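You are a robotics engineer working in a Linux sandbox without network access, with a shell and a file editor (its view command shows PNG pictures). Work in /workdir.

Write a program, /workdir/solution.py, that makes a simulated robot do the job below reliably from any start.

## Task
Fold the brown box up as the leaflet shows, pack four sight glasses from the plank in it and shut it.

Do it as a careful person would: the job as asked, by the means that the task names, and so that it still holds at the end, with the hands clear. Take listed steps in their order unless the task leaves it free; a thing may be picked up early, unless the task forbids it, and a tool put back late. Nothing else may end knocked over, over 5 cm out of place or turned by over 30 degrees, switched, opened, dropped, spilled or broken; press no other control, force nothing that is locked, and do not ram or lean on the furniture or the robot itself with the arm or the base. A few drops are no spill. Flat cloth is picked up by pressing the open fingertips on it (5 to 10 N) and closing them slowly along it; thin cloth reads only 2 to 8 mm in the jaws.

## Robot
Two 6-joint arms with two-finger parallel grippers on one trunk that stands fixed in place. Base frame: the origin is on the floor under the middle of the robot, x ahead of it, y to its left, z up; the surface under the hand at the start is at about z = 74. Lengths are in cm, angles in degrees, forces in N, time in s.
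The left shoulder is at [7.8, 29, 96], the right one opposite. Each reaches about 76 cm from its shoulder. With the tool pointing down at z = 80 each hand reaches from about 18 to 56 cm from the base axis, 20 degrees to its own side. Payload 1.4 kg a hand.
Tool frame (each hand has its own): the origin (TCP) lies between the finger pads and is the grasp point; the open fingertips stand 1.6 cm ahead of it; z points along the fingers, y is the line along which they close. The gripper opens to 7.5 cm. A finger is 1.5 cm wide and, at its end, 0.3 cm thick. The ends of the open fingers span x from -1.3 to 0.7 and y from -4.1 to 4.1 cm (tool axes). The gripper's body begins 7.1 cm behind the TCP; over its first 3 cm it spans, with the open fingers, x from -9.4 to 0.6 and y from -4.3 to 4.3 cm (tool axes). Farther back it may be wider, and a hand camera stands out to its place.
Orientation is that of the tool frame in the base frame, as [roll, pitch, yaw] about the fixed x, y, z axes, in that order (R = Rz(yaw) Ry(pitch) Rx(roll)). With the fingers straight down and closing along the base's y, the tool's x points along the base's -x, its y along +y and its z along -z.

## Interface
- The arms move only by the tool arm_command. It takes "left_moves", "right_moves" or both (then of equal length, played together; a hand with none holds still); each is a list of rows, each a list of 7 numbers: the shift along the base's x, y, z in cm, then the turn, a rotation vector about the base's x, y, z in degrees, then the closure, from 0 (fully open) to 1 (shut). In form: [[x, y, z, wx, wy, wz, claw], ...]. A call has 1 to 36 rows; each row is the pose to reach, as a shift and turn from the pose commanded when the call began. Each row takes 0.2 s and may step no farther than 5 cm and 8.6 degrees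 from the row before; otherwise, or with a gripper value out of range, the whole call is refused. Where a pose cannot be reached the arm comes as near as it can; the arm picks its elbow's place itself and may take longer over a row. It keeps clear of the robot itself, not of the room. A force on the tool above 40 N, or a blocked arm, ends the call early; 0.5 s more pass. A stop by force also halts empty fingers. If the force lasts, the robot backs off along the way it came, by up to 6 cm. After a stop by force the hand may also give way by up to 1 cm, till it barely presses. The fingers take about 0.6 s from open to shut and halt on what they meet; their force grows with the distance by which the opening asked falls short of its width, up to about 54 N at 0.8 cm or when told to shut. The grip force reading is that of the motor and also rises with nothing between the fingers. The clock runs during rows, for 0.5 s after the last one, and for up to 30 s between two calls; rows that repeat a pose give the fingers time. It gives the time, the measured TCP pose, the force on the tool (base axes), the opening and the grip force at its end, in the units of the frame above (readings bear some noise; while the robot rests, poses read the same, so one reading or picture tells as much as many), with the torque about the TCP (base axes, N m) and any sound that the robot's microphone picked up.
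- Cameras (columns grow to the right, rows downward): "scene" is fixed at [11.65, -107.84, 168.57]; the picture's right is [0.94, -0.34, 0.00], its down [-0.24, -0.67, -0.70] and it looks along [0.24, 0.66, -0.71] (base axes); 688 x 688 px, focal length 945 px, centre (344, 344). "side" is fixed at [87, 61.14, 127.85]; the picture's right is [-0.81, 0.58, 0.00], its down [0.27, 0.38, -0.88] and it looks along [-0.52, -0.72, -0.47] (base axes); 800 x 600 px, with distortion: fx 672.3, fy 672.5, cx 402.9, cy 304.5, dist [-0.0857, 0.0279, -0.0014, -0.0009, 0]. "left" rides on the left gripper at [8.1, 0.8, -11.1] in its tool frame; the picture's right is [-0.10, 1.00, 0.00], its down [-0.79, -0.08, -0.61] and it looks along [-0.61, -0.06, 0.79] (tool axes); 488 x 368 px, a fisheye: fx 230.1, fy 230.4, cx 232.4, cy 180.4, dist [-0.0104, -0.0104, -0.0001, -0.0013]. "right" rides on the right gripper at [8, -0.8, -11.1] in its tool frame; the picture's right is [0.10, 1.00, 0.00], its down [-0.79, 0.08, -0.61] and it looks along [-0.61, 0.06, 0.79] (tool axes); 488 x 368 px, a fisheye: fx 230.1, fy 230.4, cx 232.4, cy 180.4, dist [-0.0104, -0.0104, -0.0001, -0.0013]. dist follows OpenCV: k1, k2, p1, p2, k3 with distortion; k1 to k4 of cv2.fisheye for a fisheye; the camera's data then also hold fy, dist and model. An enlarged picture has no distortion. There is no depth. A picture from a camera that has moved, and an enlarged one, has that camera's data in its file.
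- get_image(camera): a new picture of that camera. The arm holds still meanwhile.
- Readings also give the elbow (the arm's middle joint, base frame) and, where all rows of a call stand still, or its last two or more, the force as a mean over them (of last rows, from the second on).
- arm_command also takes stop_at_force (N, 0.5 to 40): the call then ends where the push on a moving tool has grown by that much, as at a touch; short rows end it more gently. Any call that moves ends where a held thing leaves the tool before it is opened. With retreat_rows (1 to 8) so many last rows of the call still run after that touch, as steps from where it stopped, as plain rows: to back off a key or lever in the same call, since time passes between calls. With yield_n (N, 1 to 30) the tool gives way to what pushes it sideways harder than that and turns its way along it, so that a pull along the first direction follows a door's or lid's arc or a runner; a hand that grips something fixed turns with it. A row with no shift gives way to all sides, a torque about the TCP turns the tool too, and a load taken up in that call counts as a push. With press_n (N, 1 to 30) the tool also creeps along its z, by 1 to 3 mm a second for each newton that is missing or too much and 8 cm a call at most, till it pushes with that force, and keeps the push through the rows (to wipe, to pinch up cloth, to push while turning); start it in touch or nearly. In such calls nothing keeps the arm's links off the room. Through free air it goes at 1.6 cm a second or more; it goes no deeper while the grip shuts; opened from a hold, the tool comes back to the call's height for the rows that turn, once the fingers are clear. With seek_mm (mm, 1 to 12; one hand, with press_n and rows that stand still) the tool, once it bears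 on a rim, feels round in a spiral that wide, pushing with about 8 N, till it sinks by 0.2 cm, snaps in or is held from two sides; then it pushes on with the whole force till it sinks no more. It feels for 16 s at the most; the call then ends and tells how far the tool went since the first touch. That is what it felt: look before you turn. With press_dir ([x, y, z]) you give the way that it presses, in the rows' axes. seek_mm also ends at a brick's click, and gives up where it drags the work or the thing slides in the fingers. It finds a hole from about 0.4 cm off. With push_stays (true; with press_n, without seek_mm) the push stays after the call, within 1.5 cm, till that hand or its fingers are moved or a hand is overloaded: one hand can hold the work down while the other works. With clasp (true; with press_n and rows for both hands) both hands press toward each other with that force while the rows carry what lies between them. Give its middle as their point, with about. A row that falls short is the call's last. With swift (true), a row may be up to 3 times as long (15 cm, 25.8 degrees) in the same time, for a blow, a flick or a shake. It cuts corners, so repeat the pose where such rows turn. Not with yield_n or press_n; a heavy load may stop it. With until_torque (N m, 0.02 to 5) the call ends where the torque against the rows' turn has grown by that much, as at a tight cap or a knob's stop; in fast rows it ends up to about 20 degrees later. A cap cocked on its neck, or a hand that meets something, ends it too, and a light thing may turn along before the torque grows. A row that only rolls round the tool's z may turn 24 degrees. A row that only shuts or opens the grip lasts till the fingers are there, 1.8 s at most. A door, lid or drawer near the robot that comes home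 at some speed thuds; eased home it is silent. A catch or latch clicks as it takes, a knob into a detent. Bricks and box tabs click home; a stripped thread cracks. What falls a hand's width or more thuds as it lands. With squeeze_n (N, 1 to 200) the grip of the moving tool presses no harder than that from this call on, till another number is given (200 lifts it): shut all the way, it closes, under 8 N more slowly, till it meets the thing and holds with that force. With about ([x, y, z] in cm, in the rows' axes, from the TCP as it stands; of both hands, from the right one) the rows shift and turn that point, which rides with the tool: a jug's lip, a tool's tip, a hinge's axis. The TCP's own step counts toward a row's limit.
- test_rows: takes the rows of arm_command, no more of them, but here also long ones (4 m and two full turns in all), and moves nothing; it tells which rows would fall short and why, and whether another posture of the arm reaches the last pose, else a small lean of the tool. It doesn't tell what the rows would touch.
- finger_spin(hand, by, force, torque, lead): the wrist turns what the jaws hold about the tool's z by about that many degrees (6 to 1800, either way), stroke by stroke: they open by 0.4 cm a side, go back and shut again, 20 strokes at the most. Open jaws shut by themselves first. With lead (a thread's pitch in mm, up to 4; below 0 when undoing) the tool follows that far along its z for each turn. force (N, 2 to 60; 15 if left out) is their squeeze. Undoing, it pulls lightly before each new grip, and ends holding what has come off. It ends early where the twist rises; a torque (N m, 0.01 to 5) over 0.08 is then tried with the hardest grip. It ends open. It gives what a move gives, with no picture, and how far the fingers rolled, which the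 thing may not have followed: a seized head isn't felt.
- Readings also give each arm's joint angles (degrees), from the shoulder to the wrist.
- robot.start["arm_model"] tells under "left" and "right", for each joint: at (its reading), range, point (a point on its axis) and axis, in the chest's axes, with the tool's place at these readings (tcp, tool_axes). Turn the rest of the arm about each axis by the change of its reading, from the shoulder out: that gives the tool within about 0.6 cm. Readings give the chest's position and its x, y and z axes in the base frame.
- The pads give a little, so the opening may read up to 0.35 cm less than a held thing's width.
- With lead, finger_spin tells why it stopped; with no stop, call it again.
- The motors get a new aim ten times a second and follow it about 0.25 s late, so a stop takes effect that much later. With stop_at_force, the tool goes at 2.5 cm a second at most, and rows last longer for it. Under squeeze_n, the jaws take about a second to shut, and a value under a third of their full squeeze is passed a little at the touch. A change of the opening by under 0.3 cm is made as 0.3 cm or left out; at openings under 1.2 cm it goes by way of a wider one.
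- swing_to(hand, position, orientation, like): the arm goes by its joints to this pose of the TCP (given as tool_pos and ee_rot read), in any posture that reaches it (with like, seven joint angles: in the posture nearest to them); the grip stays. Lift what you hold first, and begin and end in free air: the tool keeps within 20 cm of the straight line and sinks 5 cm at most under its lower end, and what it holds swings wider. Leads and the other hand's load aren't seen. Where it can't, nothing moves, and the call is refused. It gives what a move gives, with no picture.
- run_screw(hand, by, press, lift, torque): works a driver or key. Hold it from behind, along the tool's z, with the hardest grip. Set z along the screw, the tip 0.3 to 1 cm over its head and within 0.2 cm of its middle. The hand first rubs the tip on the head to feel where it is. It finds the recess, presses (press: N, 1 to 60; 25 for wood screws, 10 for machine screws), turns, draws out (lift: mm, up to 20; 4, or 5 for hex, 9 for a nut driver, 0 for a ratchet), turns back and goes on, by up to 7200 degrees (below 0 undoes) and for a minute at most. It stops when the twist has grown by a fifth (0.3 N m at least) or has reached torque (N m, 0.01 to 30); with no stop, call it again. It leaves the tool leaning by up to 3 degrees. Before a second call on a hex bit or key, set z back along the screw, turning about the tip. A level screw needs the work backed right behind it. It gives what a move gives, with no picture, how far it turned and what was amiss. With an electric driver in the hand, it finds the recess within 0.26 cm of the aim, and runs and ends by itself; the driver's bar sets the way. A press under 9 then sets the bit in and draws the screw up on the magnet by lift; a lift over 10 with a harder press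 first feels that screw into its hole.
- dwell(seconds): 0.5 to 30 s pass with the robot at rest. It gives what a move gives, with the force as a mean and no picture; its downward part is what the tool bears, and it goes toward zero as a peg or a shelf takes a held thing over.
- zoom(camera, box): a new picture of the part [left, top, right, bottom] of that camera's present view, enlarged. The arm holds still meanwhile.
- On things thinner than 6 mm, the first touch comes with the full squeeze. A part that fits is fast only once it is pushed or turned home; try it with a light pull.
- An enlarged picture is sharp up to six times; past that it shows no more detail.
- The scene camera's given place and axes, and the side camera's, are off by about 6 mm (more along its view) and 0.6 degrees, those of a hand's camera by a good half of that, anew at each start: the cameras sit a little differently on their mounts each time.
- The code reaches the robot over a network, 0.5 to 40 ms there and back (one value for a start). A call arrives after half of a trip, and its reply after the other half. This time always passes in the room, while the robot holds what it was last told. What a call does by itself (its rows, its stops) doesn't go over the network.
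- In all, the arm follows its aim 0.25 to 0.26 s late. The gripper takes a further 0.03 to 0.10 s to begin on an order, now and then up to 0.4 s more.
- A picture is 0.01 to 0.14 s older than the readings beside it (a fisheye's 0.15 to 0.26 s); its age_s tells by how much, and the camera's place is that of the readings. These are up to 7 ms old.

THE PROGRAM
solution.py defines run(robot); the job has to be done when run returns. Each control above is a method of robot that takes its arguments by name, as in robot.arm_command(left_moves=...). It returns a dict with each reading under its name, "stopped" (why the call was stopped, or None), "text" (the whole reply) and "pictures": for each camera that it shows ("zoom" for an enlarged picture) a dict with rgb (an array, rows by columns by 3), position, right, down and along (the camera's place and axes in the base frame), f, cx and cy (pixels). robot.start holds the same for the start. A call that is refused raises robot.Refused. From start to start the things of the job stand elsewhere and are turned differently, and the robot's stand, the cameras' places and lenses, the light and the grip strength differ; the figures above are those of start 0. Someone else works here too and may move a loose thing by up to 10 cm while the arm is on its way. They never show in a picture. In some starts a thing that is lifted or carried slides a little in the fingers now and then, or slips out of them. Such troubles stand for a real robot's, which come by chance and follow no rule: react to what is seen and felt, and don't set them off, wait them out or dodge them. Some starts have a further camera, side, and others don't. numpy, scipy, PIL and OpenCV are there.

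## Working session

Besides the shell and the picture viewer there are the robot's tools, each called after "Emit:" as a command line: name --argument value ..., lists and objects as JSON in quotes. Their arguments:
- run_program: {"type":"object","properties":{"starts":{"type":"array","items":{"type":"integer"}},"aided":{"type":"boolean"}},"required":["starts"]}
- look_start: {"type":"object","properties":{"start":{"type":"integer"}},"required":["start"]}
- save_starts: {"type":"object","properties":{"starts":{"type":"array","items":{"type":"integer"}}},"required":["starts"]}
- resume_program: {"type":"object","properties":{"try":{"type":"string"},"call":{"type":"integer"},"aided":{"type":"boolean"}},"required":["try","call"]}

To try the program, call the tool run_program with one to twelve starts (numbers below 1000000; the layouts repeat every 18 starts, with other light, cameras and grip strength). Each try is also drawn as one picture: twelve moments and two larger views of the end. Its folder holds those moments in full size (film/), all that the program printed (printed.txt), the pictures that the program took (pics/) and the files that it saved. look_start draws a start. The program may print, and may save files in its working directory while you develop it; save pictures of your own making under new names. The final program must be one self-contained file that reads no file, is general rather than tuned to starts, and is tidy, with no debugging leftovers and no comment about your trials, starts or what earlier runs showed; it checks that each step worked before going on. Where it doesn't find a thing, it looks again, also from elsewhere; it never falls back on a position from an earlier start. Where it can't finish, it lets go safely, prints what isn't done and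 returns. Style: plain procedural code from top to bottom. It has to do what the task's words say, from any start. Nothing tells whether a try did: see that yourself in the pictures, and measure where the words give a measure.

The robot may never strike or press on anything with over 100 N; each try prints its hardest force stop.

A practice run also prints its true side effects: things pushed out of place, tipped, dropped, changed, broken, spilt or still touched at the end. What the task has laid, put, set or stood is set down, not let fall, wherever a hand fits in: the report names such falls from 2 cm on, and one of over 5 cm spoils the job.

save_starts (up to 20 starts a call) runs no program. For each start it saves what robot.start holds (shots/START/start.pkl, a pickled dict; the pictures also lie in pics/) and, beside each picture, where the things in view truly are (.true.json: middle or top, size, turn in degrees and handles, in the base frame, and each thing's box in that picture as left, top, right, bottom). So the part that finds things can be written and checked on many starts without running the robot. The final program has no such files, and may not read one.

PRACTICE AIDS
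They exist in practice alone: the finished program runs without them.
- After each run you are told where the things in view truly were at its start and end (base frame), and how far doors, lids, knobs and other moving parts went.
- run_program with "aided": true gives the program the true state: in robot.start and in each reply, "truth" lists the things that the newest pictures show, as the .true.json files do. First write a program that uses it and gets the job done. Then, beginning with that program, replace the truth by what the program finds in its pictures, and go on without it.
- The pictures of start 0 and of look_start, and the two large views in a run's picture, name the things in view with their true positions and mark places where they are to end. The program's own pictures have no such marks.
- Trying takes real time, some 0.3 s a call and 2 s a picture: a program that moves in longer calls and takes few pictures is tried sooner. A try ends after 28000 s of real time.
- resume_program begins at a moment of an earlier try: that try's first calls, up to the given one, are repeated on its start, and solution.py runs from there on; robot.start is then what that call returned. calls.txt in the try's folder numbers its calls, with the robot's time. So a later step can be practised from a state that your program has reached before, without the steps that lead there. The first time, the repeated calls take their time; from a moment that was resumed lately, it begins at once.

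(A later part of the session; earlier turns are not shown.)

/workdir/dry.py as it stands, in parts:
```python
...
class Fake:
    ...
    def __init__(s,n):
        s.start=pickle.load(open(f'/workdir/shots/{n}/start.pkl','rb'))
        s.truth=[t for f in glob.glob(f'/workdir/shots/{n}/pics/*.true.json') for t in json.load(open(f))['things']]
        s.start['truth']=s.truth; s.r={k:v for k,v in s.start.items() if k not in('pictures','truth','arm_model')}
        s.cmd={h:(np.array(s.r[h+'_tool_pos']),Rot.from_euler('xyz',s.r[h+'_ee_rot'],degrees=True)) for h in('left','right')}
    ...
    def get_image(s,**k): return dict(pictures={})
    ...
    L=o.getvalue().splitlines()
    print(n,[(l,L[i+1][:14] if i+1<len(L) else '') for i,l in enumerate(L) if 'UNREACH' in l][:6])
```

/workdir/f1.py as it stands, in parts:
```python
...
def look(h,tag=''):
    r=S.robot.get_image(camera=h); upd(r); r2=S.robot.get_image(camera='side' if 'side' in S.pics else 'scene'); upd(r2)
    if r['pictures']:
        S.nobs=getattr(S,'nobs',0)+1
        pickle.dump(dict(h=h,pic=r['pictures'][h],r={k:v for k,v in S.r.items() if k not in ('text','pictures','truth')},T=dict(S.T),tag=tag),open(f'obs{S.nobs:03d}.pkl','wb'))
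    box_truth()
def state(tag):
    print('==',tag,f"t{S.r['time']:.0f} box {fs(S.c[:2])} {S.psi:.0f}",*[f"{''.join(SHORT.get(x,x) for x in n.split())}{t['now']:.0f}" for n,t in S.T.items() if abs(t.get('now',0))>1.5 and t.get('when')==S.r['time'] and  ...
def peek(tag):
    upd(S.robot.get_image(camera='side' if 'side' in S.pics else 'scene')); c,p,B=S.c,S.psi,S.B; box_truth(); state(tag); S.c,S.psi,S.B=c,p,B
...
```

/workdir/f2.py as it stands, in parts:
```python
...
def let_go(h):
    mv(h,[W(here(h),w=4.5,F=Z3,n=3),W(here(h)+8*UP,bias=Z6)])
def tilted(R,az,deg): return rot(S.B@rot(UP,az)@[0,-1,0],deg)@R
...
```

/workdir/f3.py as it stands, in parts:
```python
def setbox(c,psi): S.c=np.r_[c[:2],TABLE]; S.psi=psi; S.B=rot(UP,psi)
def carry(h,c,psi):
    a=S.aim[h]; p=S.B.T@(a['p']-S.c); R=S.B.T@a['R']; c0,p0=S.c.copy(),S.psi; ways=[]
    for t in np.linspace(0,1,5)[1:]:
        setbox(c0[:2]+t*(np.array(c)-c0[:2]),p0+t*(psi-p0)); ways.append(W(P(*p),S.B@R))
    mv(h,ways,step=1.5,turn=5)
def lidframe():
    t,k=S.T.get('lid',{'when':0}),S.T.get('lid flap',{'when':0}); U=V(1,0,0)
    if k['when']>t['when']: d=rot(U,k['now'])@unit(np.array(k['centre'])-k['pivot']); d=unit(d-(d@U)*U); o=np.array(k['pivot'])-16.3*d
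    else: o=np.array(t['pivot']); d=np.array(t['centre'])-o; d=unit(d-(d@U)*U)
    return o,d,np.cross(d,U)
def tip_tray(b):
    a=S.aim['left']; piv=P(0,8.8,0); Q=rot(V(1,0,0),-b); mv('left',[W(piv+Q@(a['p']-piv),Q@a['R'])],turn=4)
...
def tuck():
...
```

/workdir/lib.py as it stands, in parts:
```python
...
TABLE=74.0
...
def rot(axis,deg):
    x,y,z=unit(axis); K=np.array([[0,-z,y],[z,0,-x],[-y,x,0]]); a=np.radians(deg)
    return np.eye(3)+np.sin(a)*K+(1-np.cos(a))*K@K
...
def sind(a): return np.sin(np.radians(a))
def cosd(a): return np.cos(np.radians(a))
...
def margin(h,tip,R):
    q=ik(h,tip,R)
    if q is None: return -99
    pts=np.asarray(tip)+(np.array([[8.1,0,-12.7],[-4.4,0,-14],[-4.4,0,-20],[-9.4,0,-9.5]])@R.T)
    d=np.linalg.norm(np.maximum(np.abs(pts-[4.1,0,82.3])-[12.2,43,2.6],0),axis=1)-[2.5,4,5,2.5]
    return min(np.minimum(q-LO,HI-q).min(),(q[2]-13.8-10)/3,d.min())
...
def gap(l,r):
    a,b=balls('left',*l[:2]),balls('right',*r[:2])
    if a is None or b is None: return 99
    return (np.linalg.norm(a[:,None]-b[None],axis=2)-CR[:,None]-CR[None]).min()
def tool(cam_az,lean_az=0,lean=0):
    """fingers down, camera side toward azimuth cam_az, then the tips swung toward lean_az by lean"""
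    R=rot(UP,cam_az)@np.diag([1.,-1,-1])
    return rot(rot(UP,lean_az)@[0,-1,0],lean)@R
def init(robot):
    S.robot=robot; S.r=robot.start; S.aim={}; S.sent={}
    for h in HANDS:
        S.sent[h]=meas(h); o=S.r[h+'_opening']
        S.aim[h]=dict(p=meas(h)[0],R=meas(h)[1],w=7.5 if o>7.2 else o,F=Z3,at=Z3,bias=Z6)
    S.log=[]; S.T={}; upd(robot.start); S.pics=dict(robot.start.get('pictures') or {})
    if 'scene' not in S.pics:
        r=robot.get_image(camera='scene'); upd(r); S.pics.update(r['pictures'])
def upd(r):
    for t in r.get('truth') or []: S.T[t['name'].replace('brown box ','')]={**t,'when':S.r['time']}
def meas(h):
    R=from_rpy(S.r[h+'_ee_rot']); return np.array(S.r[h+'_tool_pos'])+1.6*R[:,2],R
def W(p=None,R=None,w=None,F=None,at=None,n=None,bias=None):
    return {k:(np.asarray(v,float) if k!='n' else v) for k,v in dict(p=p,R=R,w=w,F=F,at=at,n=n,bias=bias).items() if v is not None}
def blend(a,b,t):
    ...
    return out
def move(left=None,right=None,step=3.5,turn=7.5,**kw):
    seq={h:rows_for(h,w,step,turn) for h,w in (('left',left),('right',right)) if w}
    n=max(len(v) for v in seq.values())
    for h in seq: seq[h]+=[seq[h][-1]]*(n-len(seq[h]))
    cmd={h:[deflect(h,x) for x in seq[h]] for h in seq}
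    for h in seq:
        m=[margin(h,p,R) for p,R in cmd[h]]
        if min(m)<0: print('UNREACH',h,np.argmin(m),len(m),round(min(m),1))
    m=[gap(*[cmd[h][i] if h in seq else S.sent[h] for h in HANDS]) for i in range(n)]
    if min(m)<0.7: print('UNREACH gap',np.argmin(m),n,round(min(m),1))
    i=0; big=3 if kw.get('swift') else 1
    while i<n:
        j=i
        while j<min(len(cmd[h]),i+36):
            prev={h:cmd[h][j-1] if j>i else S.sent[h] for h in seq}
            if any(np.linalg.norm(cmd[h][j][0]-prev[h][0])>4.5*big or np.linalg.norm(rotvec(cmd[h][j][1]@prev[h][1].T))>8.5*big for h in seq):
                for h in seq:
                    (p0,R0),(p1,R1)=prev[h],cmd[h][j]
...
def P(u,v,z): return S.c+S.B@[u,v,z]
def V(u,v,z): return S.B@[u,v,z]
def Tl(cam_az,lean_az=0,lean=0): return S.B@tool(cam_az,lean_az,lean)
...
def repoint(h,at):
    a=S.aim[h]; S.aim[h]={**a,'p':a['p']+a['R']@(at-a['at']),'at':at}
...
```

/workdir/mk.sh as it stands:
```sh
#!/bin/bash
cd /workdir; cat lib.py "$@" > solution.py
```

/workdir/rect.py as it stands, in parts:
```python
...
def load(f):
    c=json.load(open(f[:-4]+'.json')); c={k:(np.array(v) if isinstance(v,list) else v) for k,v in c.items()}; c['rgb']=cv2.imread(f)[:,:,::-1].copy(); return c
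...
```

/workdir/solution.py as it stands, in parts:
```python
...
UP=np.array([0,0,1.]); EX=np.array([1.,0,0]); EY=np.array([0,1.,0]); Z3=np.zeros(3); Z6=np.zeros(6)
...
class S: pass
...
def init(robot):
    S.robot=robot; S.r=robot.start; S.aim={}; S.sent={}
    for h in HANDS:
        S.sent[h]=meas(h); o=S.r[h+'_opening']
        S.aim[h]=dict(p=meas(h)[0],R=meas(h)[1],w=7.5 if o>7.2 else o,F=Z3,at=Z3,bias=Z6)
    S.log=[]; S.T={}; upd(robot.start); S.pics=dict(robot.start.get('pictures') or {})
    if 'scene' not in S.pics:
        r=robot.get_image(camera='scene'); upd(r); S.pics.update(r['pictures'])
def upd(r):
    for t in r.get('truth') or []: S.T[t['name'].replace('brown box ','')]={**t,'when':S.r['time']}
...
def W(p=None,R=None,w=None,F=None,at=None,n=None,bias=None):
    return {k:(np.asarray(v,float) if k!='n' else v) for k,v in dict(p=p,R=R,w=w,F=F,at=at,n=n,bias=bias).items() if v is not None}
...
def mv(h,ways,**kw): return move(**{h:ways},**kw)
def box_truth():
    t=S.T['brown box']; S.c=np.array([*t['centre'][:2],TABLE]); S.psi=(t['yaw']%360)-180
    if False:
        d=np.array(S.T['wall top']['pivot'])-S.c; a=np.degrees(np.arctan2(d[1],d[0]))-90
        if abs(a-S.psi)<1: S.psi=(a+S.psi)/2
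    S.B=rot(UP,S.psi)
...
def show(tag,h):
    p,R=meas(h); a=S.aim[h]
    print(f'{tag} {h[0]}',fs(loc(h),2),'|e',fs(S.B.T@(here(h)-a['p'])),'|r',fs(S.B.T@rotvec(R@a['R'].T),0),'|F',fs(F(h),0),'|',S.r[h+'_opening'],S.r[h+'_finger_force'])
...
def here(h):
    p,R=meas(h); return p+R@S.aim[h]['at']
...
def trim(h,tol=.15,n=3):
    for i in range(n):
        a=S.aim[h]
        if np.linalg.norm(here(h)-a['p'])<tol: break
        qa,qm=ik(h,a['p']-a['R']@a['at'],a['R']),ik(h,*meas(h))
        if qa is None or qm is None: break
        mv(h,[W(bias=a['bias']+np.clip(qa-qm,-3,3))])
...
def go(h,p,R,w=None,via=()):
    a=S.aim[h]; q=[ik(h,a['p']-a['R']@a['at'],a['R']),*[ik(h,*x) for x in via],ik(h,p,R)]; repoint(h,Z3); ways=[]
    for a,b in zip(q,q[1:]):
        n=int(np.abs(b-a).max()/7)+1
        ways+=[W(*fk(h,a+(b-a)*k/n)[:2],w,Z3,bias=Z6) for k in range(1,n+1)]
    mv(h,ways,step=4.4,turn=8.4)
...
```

View /workdir/start0/pics/000_scene.png

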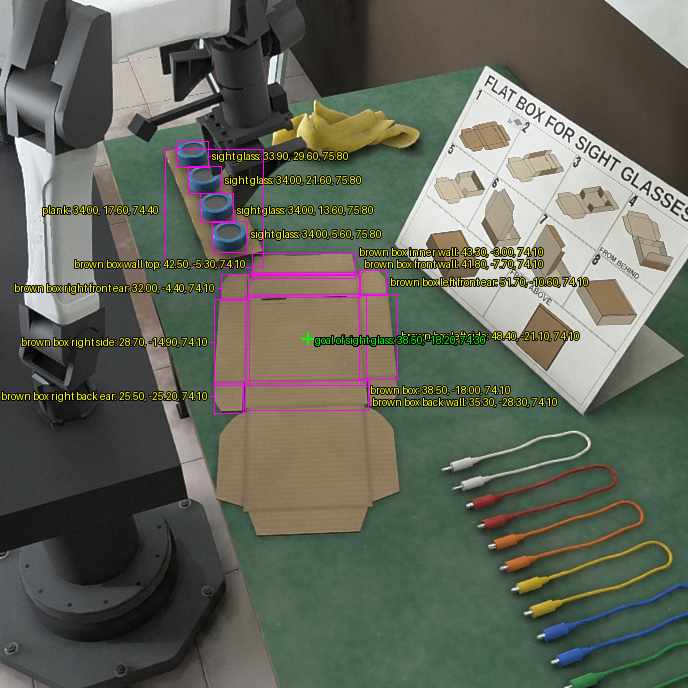

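```bash
cd /workdir; python3 -c "
import json,glob
f=sorted(glob.glob('shots/15/pics/*scene*.true.json'))[0]
d=json.load(open(f))
for k,v in d.items():
    if k!='things': print(k,v)
for t in d['things']: print({k:v for k,v in t.items() if k!='box'})
"; cat runs/058_start15/printed.txt | tail -30
```

```text
time_s 0.0
{'name': 'brown box', 'centre': [43.7, -16.9, 74.1], 'size': [16.3, 17.3, 0.3], 'yaw': -174.0, 'tilt': 0, 'foot_top_z': [74.0, 74.3]}
{'name': 'sight glass', 'centre': [48.5, 8.7, 75.8], 'size': [5.2, 5.2, 2.0], 'yaw': 80.0, 'tilt': 0, 'foot_top_z': [74.8, 76.8]}
{'name': 'brown box inside', 'top': [43.7, -17.1, 74.3], 'size': [13.6, 13.6], 'yaw': -174.0}
{'name': 'sight glass', 'centre': [32.5, 8.7, 75.8], 'size': [5.2, 5.2, 2.0], 'yaw': 0.0, 'tilt': 0, 'foot_top_z': [74.8, 76.8]}
{'name': 'sight glass', 'centre': [56.5, 8.7, 75.8], 'size': [5.2, 5.2, 2.0], 'yaw': 120.0, 'tilt': 0, 'foot_top_z': [74.8, 76.8]}
{'name': 'sight glass', 'centre': [40.5, 8.7, 75.8], 'size': [5.2, 5.2, 2.0], 'yaw': 40.0, 'tilt': 0, 'foot_top_z': [74.8, 76.8]}
{'name': 'plank', 'centre': [44.5, 8.7, 74.4], 'size': [8.5, 32.0, 0.8], 'yaw': -90.0, 'tilt': 0, 'foot_top_z': [74.0, 74.8]}
{'name': 'brown box right side', 'centre': [33.4, -18.0, 74.1], 'moves': 'turns', 'axis': [-0.1, 0.99, 0.0], 'pivot': [35.5, -17.8, 74.1], 'now': 0.0, 'shut_open': [90.0, 0.0]}
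{'name': 'brown box right front ear', 'centre': [32.3, -7.0, 74.1], 'handles': [[32.5, -4.9, 74.1]], 'moves': 'turns', 'axis': [0.99, 0.1, 0.0], 'pivot': [32.5, -9.7, 74.1], 'now': -0.0, 'shut_open': [90.0, 0.0]}
{'name': 'brown box inner wall', 'centre': [42.1, -1.3, 74.1], 'handles': [[41.9, 0.0, 74.1]], 'moves': 'turns', 'axis': [0.99, 0.1, 0.0], 'pivot': [42.3, -3.4, 74.1], 'now': 0.0, 'shut_open': [90.0, 0.0]}
{'name': 'brown box wall top', 'centre': [42.3, -3.7, 74.1], 'moves': 'turns', 'axis': [0.99, 0.1, 0.0], 'pivot': [42.3, -4.0, 74.1], 'now': -0.0, 'shut_open': [90.0, 0.0]}
{'name': 'brown box front wall', 'centre': [42.6, -6.2, 74.1], 'moves': 'turns', 'axis': [0.99, 0.1, 0.0], 'pivot': [42.8, -8.3, 74.1], 'now': -0.0, 'shut_open': [90.0, 0.0]}
{'name': 'brown box right back ear', 'centre': [34.5, -28.7, 74.1], 'handles': [[35.1, -30.4, 74.1]], 'moves': 'turns', 'axis': [-0.99, -0.1, 0.0], 'pivot': [34.2, -26.3, 74.1], 'now': 0.0, 'shut_open': [90.0, 0.0]}
{'name': 'brown box back wall', 'centre': [44.8, -27.7, 74.1], 'moves': 'turns', 'axis': [-0.99, -0.1, 0.0], 'pivot': [44.5, -25.6, 74.1], 'now': -0.0, 'shut_open': [90.0, 0.0]}
{'name': 'brown box left front ear', 'centre': [52.8, -4.9, 74.1], 'handles': [[51.7, -2.9, 74.1]], 'moves': 'turns', 'axis': [0.99, 0.1, 0.0], 'pivot': [53.1, -7.6, 74.1], 'now': -0.0, 'shut_open': [90.0, 0.0]}
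{'name': 'duster', 'centre': [64.8, 21.9, 76.0], 'corners': [[54.6, 27.2, 75.7], [53.0, 22.4, 74.1], [76.0, 13.9, 76.5], [74.2, 26.7, 74.2]], 'top_z': 80.7, 'own_corners': [[53.0, 22.4, 74.1], [65.1, 27.8, 74.1], [76.0, 13.9, 76.5], [72.8, 23.3, 75.8]], 'lies_open': 0.21}
[-0.3  -0.42  0.86]
wing r -9.98 -18.25 17.71 |e 0.0 -0.1 -0.0 |r -0 -0 -1 |F 1 -2 -0 | 0.23 27.6
== rolled t582 box 40.5 -9.7 -35 L32 NLw120 tilt 18
 r -6.99 -16.99 18.82 |e -0.3 -0.4 0.1 |r 0 0 2 |F -2 -0 -2 | 0.24 28.0
== let t586 box 40.4 -9.6 -35 NLw60 tilt 18
== wings t594 box 38.6 -11.8 -12 NbE86 FbE80 bW7
UNREACH right 2 3 -0.1
UNREACH right 0 1 -1.3
   note {'right hand out of reach, approached as far as the arm can': 'row 1 (row 1: joint 4 at its end (1 is at the shoulder); short by 0.5 cm and 1.0'}
Traceback (most recent call last):
  File "solution.py", line 376, in run
    mv('right',[W(S.aim['right']['p']+4*UP)]); tip_tray(-20); go('right',P(0,-24,28),Tl(200,90,15)); carry(h,(39,-11),-10); look('right'); state('wings'); tuck(); look('right'); state('tuck')
                                                                                                                                                           ~~~~^^
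  File "solution.py", line 361, in tuck
    a=pose(o,d,n,0,6); go(h,a['p'],a['R'],4.); trim(h); mv(h,[pose(o,d,n,0)],step=1.5); trim(h); mv(h,[W(w=0,n=4),W(n=2)],squeeze_n=25); show('tuck',h)
                                               ~~~~^^^
  File "solution.py", line 181, in trim
    mv(h,[W(bias=a['bias']+np.clip(qa-qm,-3,3))])
    ~~^^^^^^^^^^^^^^^^^^^^^^^^^^^^^^^^^^^^^^^^^^^
  File "solution.py", line 137, in mv
    def mv(h,ways,**kw): return move(**{h:ways},**kw)
                                ~~~~^^^^^^^^^^^^^^^^^
  File "solution.py", line 127, in move
    if any('reach' in k for k in extra): raise RuntimeError('reach')
                                         ^^^^^^^^^^^^^^^^^^^^^^^^^^^
RuntimeError: reach
```

View /workdir/runs/058_start15/film.png

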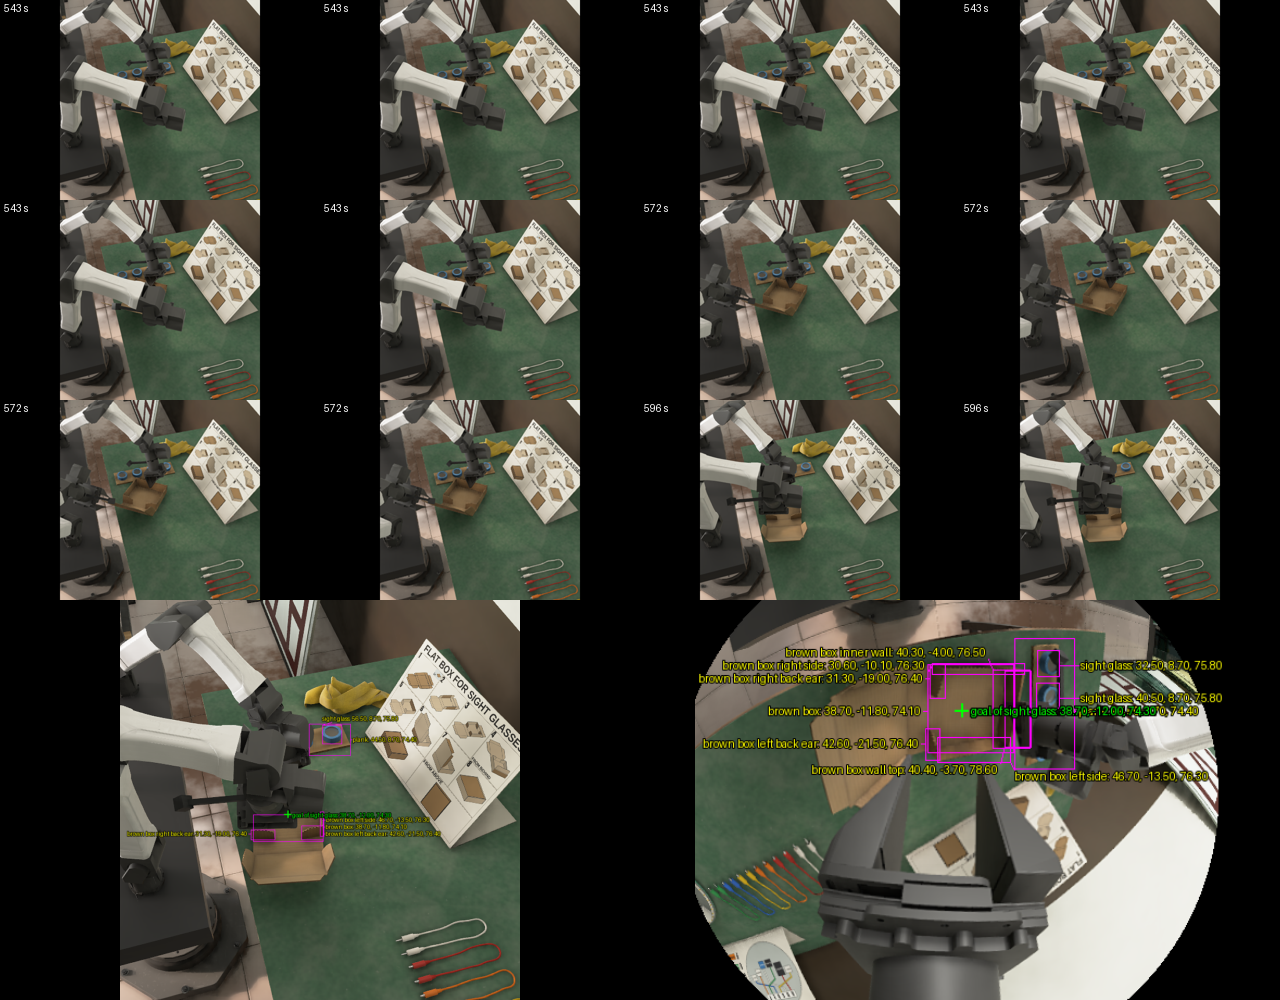

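```bash
cd /workdir
cat > s2.py <<'E'
import itertools,sys
exec(open('lib.py').read()); exec(open('f3.py').read())
def frame(pitch,beta):
    Q=rot(V(1,0,0),-pitch); piv=P(0,8.8,0); d=Q@V(0,-cosd(beta),sind(beta))
    o=piv+Q@(P(0,-8.68,.15)-piv)+4.37*d
    return o,d,np.cross(d,V(1,0,0)),Q,piv
def wp(s,f,lean,back,fr,r=2.2):
    o,d,n=fr[:3]; e=s*cosd(f)*V(1,0,0)+sind(f)*n
    z=-(d*cosd(lean)+e*sind(lean)); x=-(e*cosd(lean)-d*sind(lean))
    return o+V(s*7.78,0,0)+12.3*d+r*e-back*z,np.c_[x,np.cross(z,x),z]
for c in ((40,-11),(34,-11),(42,-18),(35,-20),(45,-12)):
  for s in (1,-1):
    res=[]
    for psi,pitch,lean in itertools.product(range(-60,31,10),(0,10,20,30),(0,15,30)):
        setbox(c,psi); fr=frame(pitch,42); Q,piv=fr[3:]
        ps=[wp(s,f,lean,b,fr,r) for f,b,r in ((0,6,2.2),(0,0,2.2),(60,0,2.2),(125,0,2.2),(70,6,2.2),(-30,6,1),(-30,0,0),(0,0,-2))]
        m=min(margin('right',*p) for p in ps)
        if m<-5: continue
        best=None
        for name,p,R in [('f%d'%l,P(-3,8.3,1.6),Tl(180,0,l)) for l in (0,20,35)]+[('n%d'%l,P(-8.25,5,1.4),Tl(90,270,l)) for l in (15,32)]:
            L=(piv+Q@(p-piv),Q@R); ml=min(margin('left',*L),margin('left',p,R),min(gap(L,x) for x in ps))
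            if best is None or ml>best[0]: best=(round(ml,1),name)
        res.append((round(min(m,best[0]),1),round(m,1),best,psi,pitch,lean))
    res.sort(reverse=True); print(c,s,[(float(r[0]),r[2][1],*r[3:]) for r in res[:6]])
E
time python3 s2.py
```

```text
(40, -11) 1 [(16.7, 'f35', -50, 20, 0), (16.6, 'f35', -60, 20, 0), (15.1, 'f20', -40, 20, 0), (15.1, 'n32', -30, 10, 0), (12.6, 'f35', -50, 10, 15), (12.6, 'n32', -30, 20, 0)]
(40, -11) -1 [(13.6, 'f35', -50, 20, 0), (13.6, 'f35', -60, 20, 0), (10.7, 'f35', -50, 20, 15), (10.0, 'f35', -50, 30, 0), (9.7, 'f35', -60, 20, 15), (9.4, 'f35', -60, 30, 0)]
(34, -11) 1 [(11.9, 'f20', -50, 20, 0), (11.5, 'f0', -40, 20, 0), (10.4, 'f20', -60, 20, 0), (10.2, 'f0', -30, 20, 0), (10.2, 'f0', -30, 10, 0), (9.9, 'f0', -40, 10, 0)]
(34, -11) -1 [(13.6, 'f20', -60, 20, 0), (9.5, 'f20', -50, 20, 0), (7.5, 'f20', -60, 10, 0), (7.0, 'f35', -60, 30, 0), (6.3, 'f35', -60, 20, 15), (6.1, 'f20', -50, 30, 0)]
(42, -18) 1 [(15.6, 'f35', -50, 20, 0), (12.7, 'f35', -40, 10, 0), (11.8, 'f35', -40, 20, 0), (11.0, 'f35', -60, 10, 15), (10.9, 'f35', -50, 10, 0), (9.9, 'f35', -60, 10, 0)]
(42, -18) -1 [(9.0, 'f35', -60, 20, 0), (9.0, 'f35', -60, 20, 15), (7.5, 'f35', -60, 10, 0), (6.6, 'f35', -50, 20, 15), (4.7, 'f35', -60, 10, 15), (4.3, 'f35', -60, 30, 0)]
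(35, -20) 1 [(10.6, 'f35', -50, 20, 0), (9.8, 'f35', -60, 20, 0), (8.9, 'f35', -60, 10, 0), (8.1, 'n32', -40, 20, 0), (7.4, 'f20', -50, 10, 0), (7.0, 'f35', -60, 10, 15)]
(35, -20) -1 [(0.7, 'f35', -60, 30, 0), (-1.9, 'f35', -50, 30, 0), (-2.2, 'f35', -60, 10, 30), (-3.9, 'f35', -60, 20, 0)]
(45, -12) 1 [(17.7, 'f35', -40, 20, 0), (16.2, 'f35', -50, 20, 0), (16.1, 'f35', -50, 10, 15), (15.7, 'n32', -30, 10, 0), (15.2, 'f35', -40, 10, 0), (12.6, 'f35', -60, 10, 15)]
(45, -12) -1 [(10.7, 'f35', -50, 20, 15), (9.6, 'f35', -60, 20, 0), (9.6, 'f35', -60, 20, 15), (7.5, 'f35', -60, 10, 0), (4.7, 'f35', -50, 10, 15), (4.7, 'f35', -60, 10, 15)]
real	0m8.995s
user	0m8.924s
sys	0m0.096s
```

```bash
cd /workdir; cat > f4.py <<'E'
def swung(h,a,piv,Q,**k): return W(piv+Q@(a['p']-piv),Q@a['R'],**k)
def pitch_back(top=85):
    h='right'; piv=P(0,-8.68,.15); R=Tl(270,270,20); best=None
    for s in (1,-1):
        for v in (-1,2):
            for l in (-10,0,10):
                a=dict(p=P(s*8.25,v,1.6),R=tilted(R,0,0)); ps=[swung(h,a,piv,rot(V(1,0,0),b)) for b in (0,30,60,top)]
                m=min(margin(h,x['p'],x['R']) for x in ps)
                if best is None or m>best[0]: best=(m,s,v)
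    print('pitch_back',best); m,s,v=best
    go(h,P(s*8.25,v,9),R,4.); trim(h); mv(h,[W(P(s*8.25,v,1.6))]); trim(h); mv(h,[W(w=0,n=4),W(n=3)],squeeze_n=200); show('hold',h)
    a=dict(S.aim[h])
    mv(h,[swung(h,a,piv,rot(V(1,0,0),b),F=3*UP) for b in range(10,top+1,15)],turn=6); show('pitched',h); peek('pitched')
    mv(h,[swung(h,a,piv,rot(V(1,0,0),b),F=Z3) for b in list(range(top-15,0,-15))+[0]],turn=7); peek('back')
    let_go(h)
def frame(pitch,beta):
    Q=rot(V(1,0,0),-pitch); piv=P(0,8.8,0); d=Q@V(0,-cosd(beta),sind(beta))
    return piv+Q@(P(0,-8.68,.15)-piv)+4.37*d,d,np.cross(d,V(1,0,0))
def flappose(s,f,fr,r=2.2,back=0,shift=Z3,**k):
    o,d,n=fr; e=s*cosd(f)*V(1,0,0)+sind(f)*n
    return W(o+V(s*7.78,0,0)+(12.3+back)*d+r*e+shift,np.c_[-e,np.cross(d,e),-d],**k)
def staple(s,th,fr,back=0,more=0):
    o,d,n=fr; U=V(s,0,0); rho=np.interp(th,[100,150],[30,0]); y=sind(rho)*U+cosd(rho)*n
    B=2.4*(cosd(th)*U+sind(th)*n)+.15*(sind(th)*U-cosd(th)*n); w=(B@n+.15)/cosd(rho)
    return flappose(s,-rho,fr,.7,back,B-y*w/2,w=w+more)
def wing2(s,fr,top=125):
    h='right'; a=flappose(s,0,fr,back=7); go(h,a['p'],a['R'],6.); trim(h); mv(h,[flappose(s,0,fr)],step=1.5); trim(h)
    mv(h,[W(w=0,n=4),W(n=2)],squeeze_n=25); show('wing',h)
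    mv(h,[flappose(s,f,fr) for f in np.linspace(0,top,9)[1:]],turn=6); peek('rolled'); show('',h)
    mv(h,[flappose(s,f,fr) for f in (100,85,68)]); mv(h,[W(w=2.5,n=3),flappose(s,68,fr,back=8)]); peek('let')
    mv(h,[flappose(s,20,fr,1,8),staple(s,60,fr,8,3.5)]); trim(h); mv(h,[staple(s,60,fr,0,3.5)],step=1.5); trim(h); peek('astride')
    for ths in ((60,75,90),(105,120),(135,150)):
        mv(h,[{**staple(s,t,fr),'n':2} for t in ths],squeeze_n=20); peek(ths[-1]); show('',h)
    mv(h,[{**staple(s,170,fr),'w':0,'n':3},W(n=4)],squeeze_n=40); peek('flat'); show('',h)
    mv(h,[{**staple(s,140,fr,0,1.5),'n':2},{**staple(s,90,fr,0,2.5),'n':3},staple(s,90,fr,8,2.5)]); peek('free')
E
cat > e1.py <<'E'
def run(robot):
    init(robot); upd(robot.get_image(camera='side')); box_truth(); S.aim['left']['w']=0.
    mv('right',[W(here('right')+V(0,-6,3)),W(P(2,-14,14),Tl(270,90,10),4.)]); let_go('left'); mv('left',[W(P(-2,16,16),Tl(180,270,10))]); look('right'); state('start')
    pitch_back(); go('right',P(0,-22,30),Tl(250,90,10)); look('right'); state('lid')
    h='left'; R=Tl(180,0,32)
    mv(h,[W(P(-1,8.3,9),R,4.,Z3,Z3,bias=Z6)]); trim(h); mv(h,[W(P(-1,8.3,1.6))]); trim(h); mv(h,[W(w=0,n=4),W(n=2)],squeeze_n=200); show('hold',h)
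    tip_tray(20); carry(h,(41,-12),-53); trim(h); fr=frame(20,40); look('right'); state('tipped'); setbox(np.array([41,-12]),-53); f2=lidframe(); print(fr,f2)
    wing2(1,f2)
E
./mk.sh f1.py f2.py f3.py f4.py e1.py; python3 -c "
exec(open('solution.py').read())
for c,psi in (((42,-17),6),((40,-11),-10),((44,-22),20),((36,-22),-30)):
  setbox(np.array(c),psi); h='right'; piv=P(0,-8.68,.15); R=Tl(270,270,20)
  for s in (1,-1):
    a=dict(p=P(s*8.25,0,1.6),R=R); print(c,psi,s,[round(margin(h,x['p'],x['R'])) for x in [swung(h,a,piv,rot(V(1,0,0),b)) for b in (0,30,60,85)]])
"
```

```text
(42, -17) 6 1 [10, 16, 15, -13]
(42, -17) 6 -1 [13, 15, 16, -23]
(40, -11) -10 1 [-99, 18, 25, 23]
(40, -11) -10 -1 [13, 12, 10, 9]
(44, -22) 20 1 [16, 14, -99, -99]
(44, -22) 20 -1 [13, 16, -12, -39]
(36, -22) -30 1 [17, 19, 14, 13]
(36, -22) -30 -1 [10, 6, 1, -2]
```

```bash
cd /workdir; python3 - <<'E'
s=open('f4.py').read()
a=s.index("    h='right'; piv=P(0,-8.68,.15); R=Tl(270,270,20); best=None"); b=s.index("    go(h,P(s*8.25,v,9),R,4.)")
s=s[:a]+"    h='right'; R=Tl(270,270,15); s,v=1,0\n"+s[b:]
s=s.replace("    a=dict(S.aim[h])\n    mv(h,[swung(h,a,piv,rot(V(1,0,0),b),F","    carry(h,(39,-14),-15); a=dict(S.aim[h]); piv=P(0,-8.68,.15)\n    mv(h,[swung(h,a,piv,rot(V(1,0,0),b),F")
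open('f4.py','w').write(s)
E
./mk.sh f1.py f2.py f3.py f4.py e1.py; python3 -c "
exec(open('solution.py').read())
for c,psi in (((39,-14),-15),((38,-14),-20),((40,-22),-20),((45,-12),-20)):
  setbox(np.array(c),psi); h='right'; piv=P(0,-8.68,.15); R=Tl(270,270,15)
  for s in (1,-1):
    a=dict(p=P(s*8.25,0,1.6),R=R); print(c,psi,s,[round(margin(h,x['p'],x['R'])) for x in [swung(h,a,piv,rot(V(1,0,0),b)) for b in (0,30,60,85)]])
"; python3 dry.py 15
```

```text
(39, -14) -15 1 [11, 23, 23, 18]
(39, -14) -15 -1 [12, 10, 7, 6]
(38, -14) -20 1 [12, 23, 20, 17]
(38, -14) -20 -1 [11, 8, 5, 3]
(40, -22) -20 1 [14, 23, 22, 3]
(40, -22) -20 -1 [13, 10, 7, -11]
(45, -12) -20 1 [-99, 15, 25, 19]
(45, -12) -20 -1 [16, 15, 12, 10]Traceback (most recent call last):
  File "/workdir/dry.py", line 22, in <module>
    with contextlib.redirect_stdout(o): runpy.run_path('/workdir/solution.py')['run'](Fake(int(n)))
                                        ~~~~~~~~~~~~~~~~~~~~~~~~~~~~~~~~~~~~~~~~~~~~~^^^^^^^^^^^^^^
  File "/workdir/solution.py", line 405, in run
    tip_tray(20); carry(h,(41,-12),-53); trim(h); fr=frame(20,40); look('right'); state('tipped'); setbox(np.array([41,-12]),-53); f2=lidframe(); print(fr,f2)
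                                                                                                                                      ~~~~~~~~^^
  File "/workdir/solution.py", line 330, in lidframe
    else: o=np.array(t['pivot']); d=np.array(t['centre'])-o; d=unit(d-(d@U)*U)
                     ~^^^^^^^^^
KeyError: 'pivot'
```

Emit:
resume_program --try "062_start15" --call 528 --aided true

```text
start 15: the program crashed; ended at 518 s after 3 calls; force stops 0; side effects: sg box front is still touched; sg box inner is still touched; picture: runs/063_start15/film.png
truly, at the start (base frame, cm): brown box middle [43.7, -16.9, 74.1], turned -174.0 degrees; sight glass middle [48.5, 8.7, 75.8], turned 80.0 degrees; brown box inside top [43.7, -17.1, 74.3], turned -174.0 degrees; sight glass middle [32.5, 8.7, 75.8], turned 0.0 degrees; sight glass middle [56.5, 8.7, 75.8], turned 120.0 degrees; sight glass middle [40.5, 8.7, 75.8], turned 40.0 degrees; plank middle [44.5, 8.7, 74.4], turned -90.0 degrees; brown box right side middle [33.4, -18.0, 74.1], turned to 0.0 degrees (shut 90.0, open 0.0); brown box right front ear middle [32.3, -7.0, 74.1], turned to -0.0 degrees (shut 90.0, open 0.0); brown box inner wall middle [42.1, -1.3, 74.1], turned to 0.0 degrees (shut 90.0, open 0.0); brown box wall top middle [42.3, -3.7, 74.1], turned to -0.0 degrees (shut 90.0, open 0.0); brown box front wall middle [42.6, -6.2, 74.1], turned to -0.0 degrees (shut 90.0, open 0.0); brown box right back ear middle [34.5, -28.7, 74.1], turned to 0.0 degrees (shut 90.0, open 0.0); brown box back wall middle [44.8, -27.7, 74.1], turned to -0.0 degrees (shut 90.0, open 0.0); brown box left front ear middle [52.8, -4.9, 74.1], turned to -0.0 degrees (shut 90.0, open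 0.0); duster middle [64.8, 21.9, 76.0], its own corners [[53.0, 22.4, 74.1], [65.1, 27.8, 74.1], [76.0, 13.9, 76.5], [72.8, 23.3, 75.8]], 21% lying open
truly, at the end (base frame, cm): brown box middle [37.1, -17.8, 74.2], turned -180.0 degrees; sight glass middle [48.5, 8.7, 75.8], turned 80.0 degrees; brown box inside top [37.1, -18.0, 74.3], turned -180.0 degrees; sight glass middle [32.5, 8.7, 75.8], turned 0.0 degrees; sight glass middle [56.5, 8.7, 75.8], turned 120.0 degrees; sight glass middle [40.5, 8.7, 75.8], turned 40.0 degrees; brown box right front ear middle [31.6, -9.5, 76.4], turned to 90.0 degrees (shut 90.0, open 0.0); brown box inner wall middle [37.1, -9.8, 76.4], turned to 96.6 degrees (shut 90.0, open 0.0); brown box front wall middle [37.1, -9.2, 76.3], turned to 90.5 degrees (shut 90.0, open 0.0); brown box wall top middle [37.1, -9.5, 78.5], turned to 84.0 degrees (shut 90.0, open 0.0); brown box right side middle [28.9, -17.8, 76.3], turned to 88.8 degrees (shut 90.0, open 0.0); brown box left back ear middle [43.0, -26.5, 76.3], turned to 80.2 degrees (shut 90.0, open 0.0); brown box left side middle [45.3, -17.8, 76.3], turned to 88.9 degrees (shut 90.0, open 0.0); brown box back wall middle [37.2, -28.6, 74.1], turned to 0.0 degrees (shut 90.0, open 0.0); brown box right back ear middle [31.4, -26.3, 76.3], turned to 85.7 degrees (shut 90.0, open 0.0); brown box lid middle [37.2, -38.9, 74.2], turned to -0.0 degrees (shut 90.0, open 0.0)
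truly, parts that move: brown box right side turns from 90 (shut) to 0 (open) degrees: 0 at the start, 0 to 88.8 on the way, 88.8 at the end; brown box right front ear turns from 90 (shut) to 0 (open) degrees: -0 at the start, -0 to 90.5 on the way, 90 at the end; brown box inner wall turns from 90 (shut) to 0 (open) degrees: 0 at the start, 0 to 109.2 on the way, 96.6 at the end; brown box wall top turns from 90 (shut) to 0 (open) degrees: -0 at the start, -0 to 84.1 on the way, 84 at the end; brown box front wall turns from 90 (shut) to 0 (open) degrees: -0 at the start, -0 to 90.6 on the way, 90.5 at the end; brown box right back ear turns from 90 (shut) to 0 (open) degrees: 0 at the start, 0 to 85.7 on the way, 85.7 at the end; brown box back wall turns from 90 (shut) to 0 (open) degrees: -0 at the start, -0.2 to -0 on the way, 0 at the end; brown box left front ear turns from 90 (shut) to 0 (open) degrees: -0 at the start, -0 to 90 on the way, 90 at the end
UNREACH gap 4 7 -0.2
   note {'right hand out of reach, approached as far as the arm can': 'row 5 (row 5: the arm would meet the other arm; short by 2.5 cm and 2.0 degrees)'}
Traceback (most recent call last):
  File "solution.py", line 401, in run
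    mv('right',[W(here('right')+V(0,-6,3)),W(P(2,-14,14),Tl(270,90,10),4.)]); let_go('left'); mv('left',[W(P(-2,16,16),Tl(180,270,10))]); look('right'); state('start')
    ~~^^^^^^^^^^^^^^^^^^^^^^^^^^^^^^^^^^^^^^^^^^^^^^^^^^^^^^^^^^^^^^^^^^^^^^
  File "solution.py", line 137, in mv
    def mv(h,ways,**kw): return move(**{h:ways},**kw)
                                ~~~~^^^^^^^^^^^^^^^^^
  File "solution.py", line 127, in move
    if any('reach' in k for k in extra): raise RuntimeError('reach')
                                         ^^^^^^^^^^^^^^^^^^^^^^^^^^^
RuntimeError: reach
```

```bash
cd /workdir; python3 - <<'E'
s=open('lib.py').read()
s=s.replace("        r=robot.get_image(camera='scene'); upd(r); S.pics.update(r['pictures'])\n","        r=robot.get_image(camera='scene'); upd(r); S.pics.update(r['pictures'])\n    if 'Fake' not in str(robot):\n        if 'side' not in S.pics and S.r['time']>0:\n            try: r=robot.get_image(camera='side'); upd(r); S.pics.update(r['pictures'])\n            except robot.Refused: pass\n        pickle.dump(dict(robot.start,pictures=S.pics,truth=list(S.T.values())),open('resume.pkl','wb'))\n")
open('lib.py','w').write(s)
s=open('dry.py').read()
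s=s.replace("""        s.start=pickle.load(open(f'/workdir/shots/{n}/start.pkl','rb'))
        s.truth=[t for f in glob.glob(f'/workdir/shots/{n}/pics/*.true.json') for t in json.load(open(f))['things']]
""","""        if len(n)==3:
            s.start=pickle.load(open(glob.glob(f'/workdir/runs/{n}_*/resume.pkl')[0],'rb')); s.truth=s.start['truth']
        else:
            s.start=pickle.load(open(f'/workdir/shots/{n}/start.pkl','rb'))
            s.truth=[t for f in glob.glob(f'/workdir/shots/{n}/pics/*.true.json') for t in json.load(open(f))['things']]
""").replace("Fake(int(n))","Fake(n)")
open('dry.py','w').write(s)
import pickle,numpy as np
L=pickle.load(open('runs/062_start15/log2.pkl','rb'))
r=L[-2][1]; print({k:v for k,v in r.items() if 'tool' in k or 'rot' in k or k=='time'})
import os; os.makedirs('runs/900_x',exist_ok=True)
r=[l[1] for l in L if abs(l[1]['time']-516.6)<.1][0]
pickle.dump(dict(r,pictures={'scene':0,'side':0},truth=[dict(name='brown box',centre=[37.1,-17.8,74.1],yaw=180,tilt=0),dict(name='brown box lid',pivot=[30,-20,80],centre=[27,-22,87],now=0)]),open('runs/900_x/resume.pkl','wb'))
E
sed -i "s/mv('right',\[W(here('right')+V(0,-6,3)),W(P(2,-14,14),Tl(270,90,10),4.)\]);/mv('right',[W(P(8,-2,10)),W(P(8,-14,12),w=4.)]);/" e1.py
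sed -i "s/^def carry(h,c,psi):/def carry(h,c,psi):\n    if 'Fake' in str(S.robot): S.T['brown box'].update(centre=[*c,74],yaw=psi+180)/" f3.py
./mk.sh f1.py f2.py f3.py f4.py e1.py;  python3 dry.py 900
```

```text
{'time': 516.6, 'left_tool_pos': [32.17, -9.87, 77.21], 'left_ee_rot': [180.0, 21.0, -178.5], 'right_tool_pos': [43.94, -10.11, 82.58], 'right_ee_rot': [170.9, 2.2, -89.8], "right joints allow a turn about the tool's z of": [50.0, -50.0]}
900 [('UNREACH gap 3 4 -1.6', 'UNREACH gap 0 '), ('UNREACH gap 0 3 -0.5', 'UNREACH gap 0 '), ('UNREACH gap 0 7 -0.4', 'hold r 8.25 -0'), ('UNREACH gap 0 4 -0.1', 'pitched r 8.16'), ('UNREACH gap 15 16 0.7', '== back t517 b'), ('UNREACH gap 5 6 -1.5', 'UNREACH right ')]
```

```bash
cd /workdir; python3 - <<'E'
s=open('lib.py').read()
s=s.replace("print('UNREACH',h,np.argmin(m),len(m),round(min(m),1))","print('UNREACH',h,np.argmin(m),len(m),round(min(m),1),where())").replace("print('UNREACH gap',np.argmin(m),n,round(min(m),1))","print('UNREACH gap',np.argmin(m),n,round(min(m),1),where())")
s=s.replace("def move(left","def where():\n    import traceback; return ' '.join(f'{f.name}:{f.lineno}' for f in traceback.extract_stack() if 'solution' in f.filename and f.name not in ('where','move','mv'))\ndef move(left")
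s+='''def park(h):
    s=1 if h=='left' else -1; repoint(h,Z3); p=S.aim[h]['p']
    if p[2]<TABLE+12: mv(h,[W(np.r_[p[:2],TABLE+12],F=Z3,bias=Z6)])
    go(h,np.array([34,22 if s>0 else -46,96.]),tool(180))
'''
open('lib.py','w').write(s)
s=open('dry.py').read()
s=s[:s.index("    print(n,[")]+"    print(n); [print('  ',l) for l in [l for l in L if 'UNREACH' in l][:12]]\n"
open('dry.py','w').write(s)
E
cat > e1.py <<'E'
def run(robot):
    init(robot); upd(robot.get_image(camera='side')); box_truth(); S.aim['left']['w']=0.
    mv('right',[W(P(9,0,9)),W(P(9,-14,12),w=4.)]); let_go('left'); park('left'); look('right'); state('start')
    pitch_back(); mv('right',[W(S.aim['right']['p']+12*UP)]); go('right',P(0,-26,30),Tl(250,90,10)); look('right'); state('lid')
    h='left'; R=Tl(180,0,32)
    go(h,P(-1,8.3,9),R,4.); trim(h); mv(h,[W(P(-1,8.3,1.6))]); trim(h); mv(h,[W(w=0,n=4),W(n=2)],squeeze_n=200); show('hold',h)
    carry(h,(41,-12),-53); tip_tray(20); trim(h); fr=frame(20,40); look('right'); state('tipped'); setbox(np.array([41,-12]),-53); f2=lidframe(); print(fr,f2)
    wing2(1,fr if 'Fake' in str(robot) else f2)
E
./mk.sh f1.py f2.py f3.py f4.py e1.py;  python3 dry.py 900
```

```text
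Traceback (most recent call last):
  File "/workdir/dry.py", line 25, in <module>
    with contextlib.redirect_stdout(o): runpy.run_path('/workdir/solution.py')['run'](Fake(n))
                                        ~~~~~~~~~~~~~~~~~~~~~~~~~~~~~~~~~~~~~~~~~~~~~^^^^^^^^^
  File "/workdir/solution.py", line 414, in run
    pitch_back(); mv('right',[W(S.aim['right']['p']+12*UP)]); go('right',P(0,-26,30),Tl(250,90,10)); look('right'); state('lid')
                                                              ~~^^^^^^^^^^^^^^^^^^^^^^^^^^^^^^^^^^^
  File "/workdir/solution.py", line 221, in go
    n=int(np.abs(b-a).max()/7)+1
                 ~^~
TypeError: unsupported operand type(s) for -: 'float' and 'NoneType'
```

```bash
cd /workdir; sed -i "s/mv('right',\[W(S.aim\['right'\]\['p'\]+12\*UP)\]); go('right',P(0,-26,30),Tl(250,90,10))/mv('right',[W(P(2,-4,20),Tl(270,90,10))]); go('right',P(2,-24,27),Tl(250,90,25))/" e1.py; ./mk.sh f1.py f2.py f3.py f4.py e1.py;  python3 dry.py 900
```

```text
900
   UNREACH right 6 7 -2.5 run:414 go:223
   UNREACH right 0 16 -1.0 run:418 wing2:402 go:223
```

```bash
cd /workdir; sed -i "s/go('right',P(2,-24,27),Tl(250,90,25))/go('right',P(4,-22,23),Tl(250,60,30))/" e1.py; ./mk.sh f1.py f2.py f3.py f4.py e1.py;  python3 dry.py 900
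```

```text
900
```

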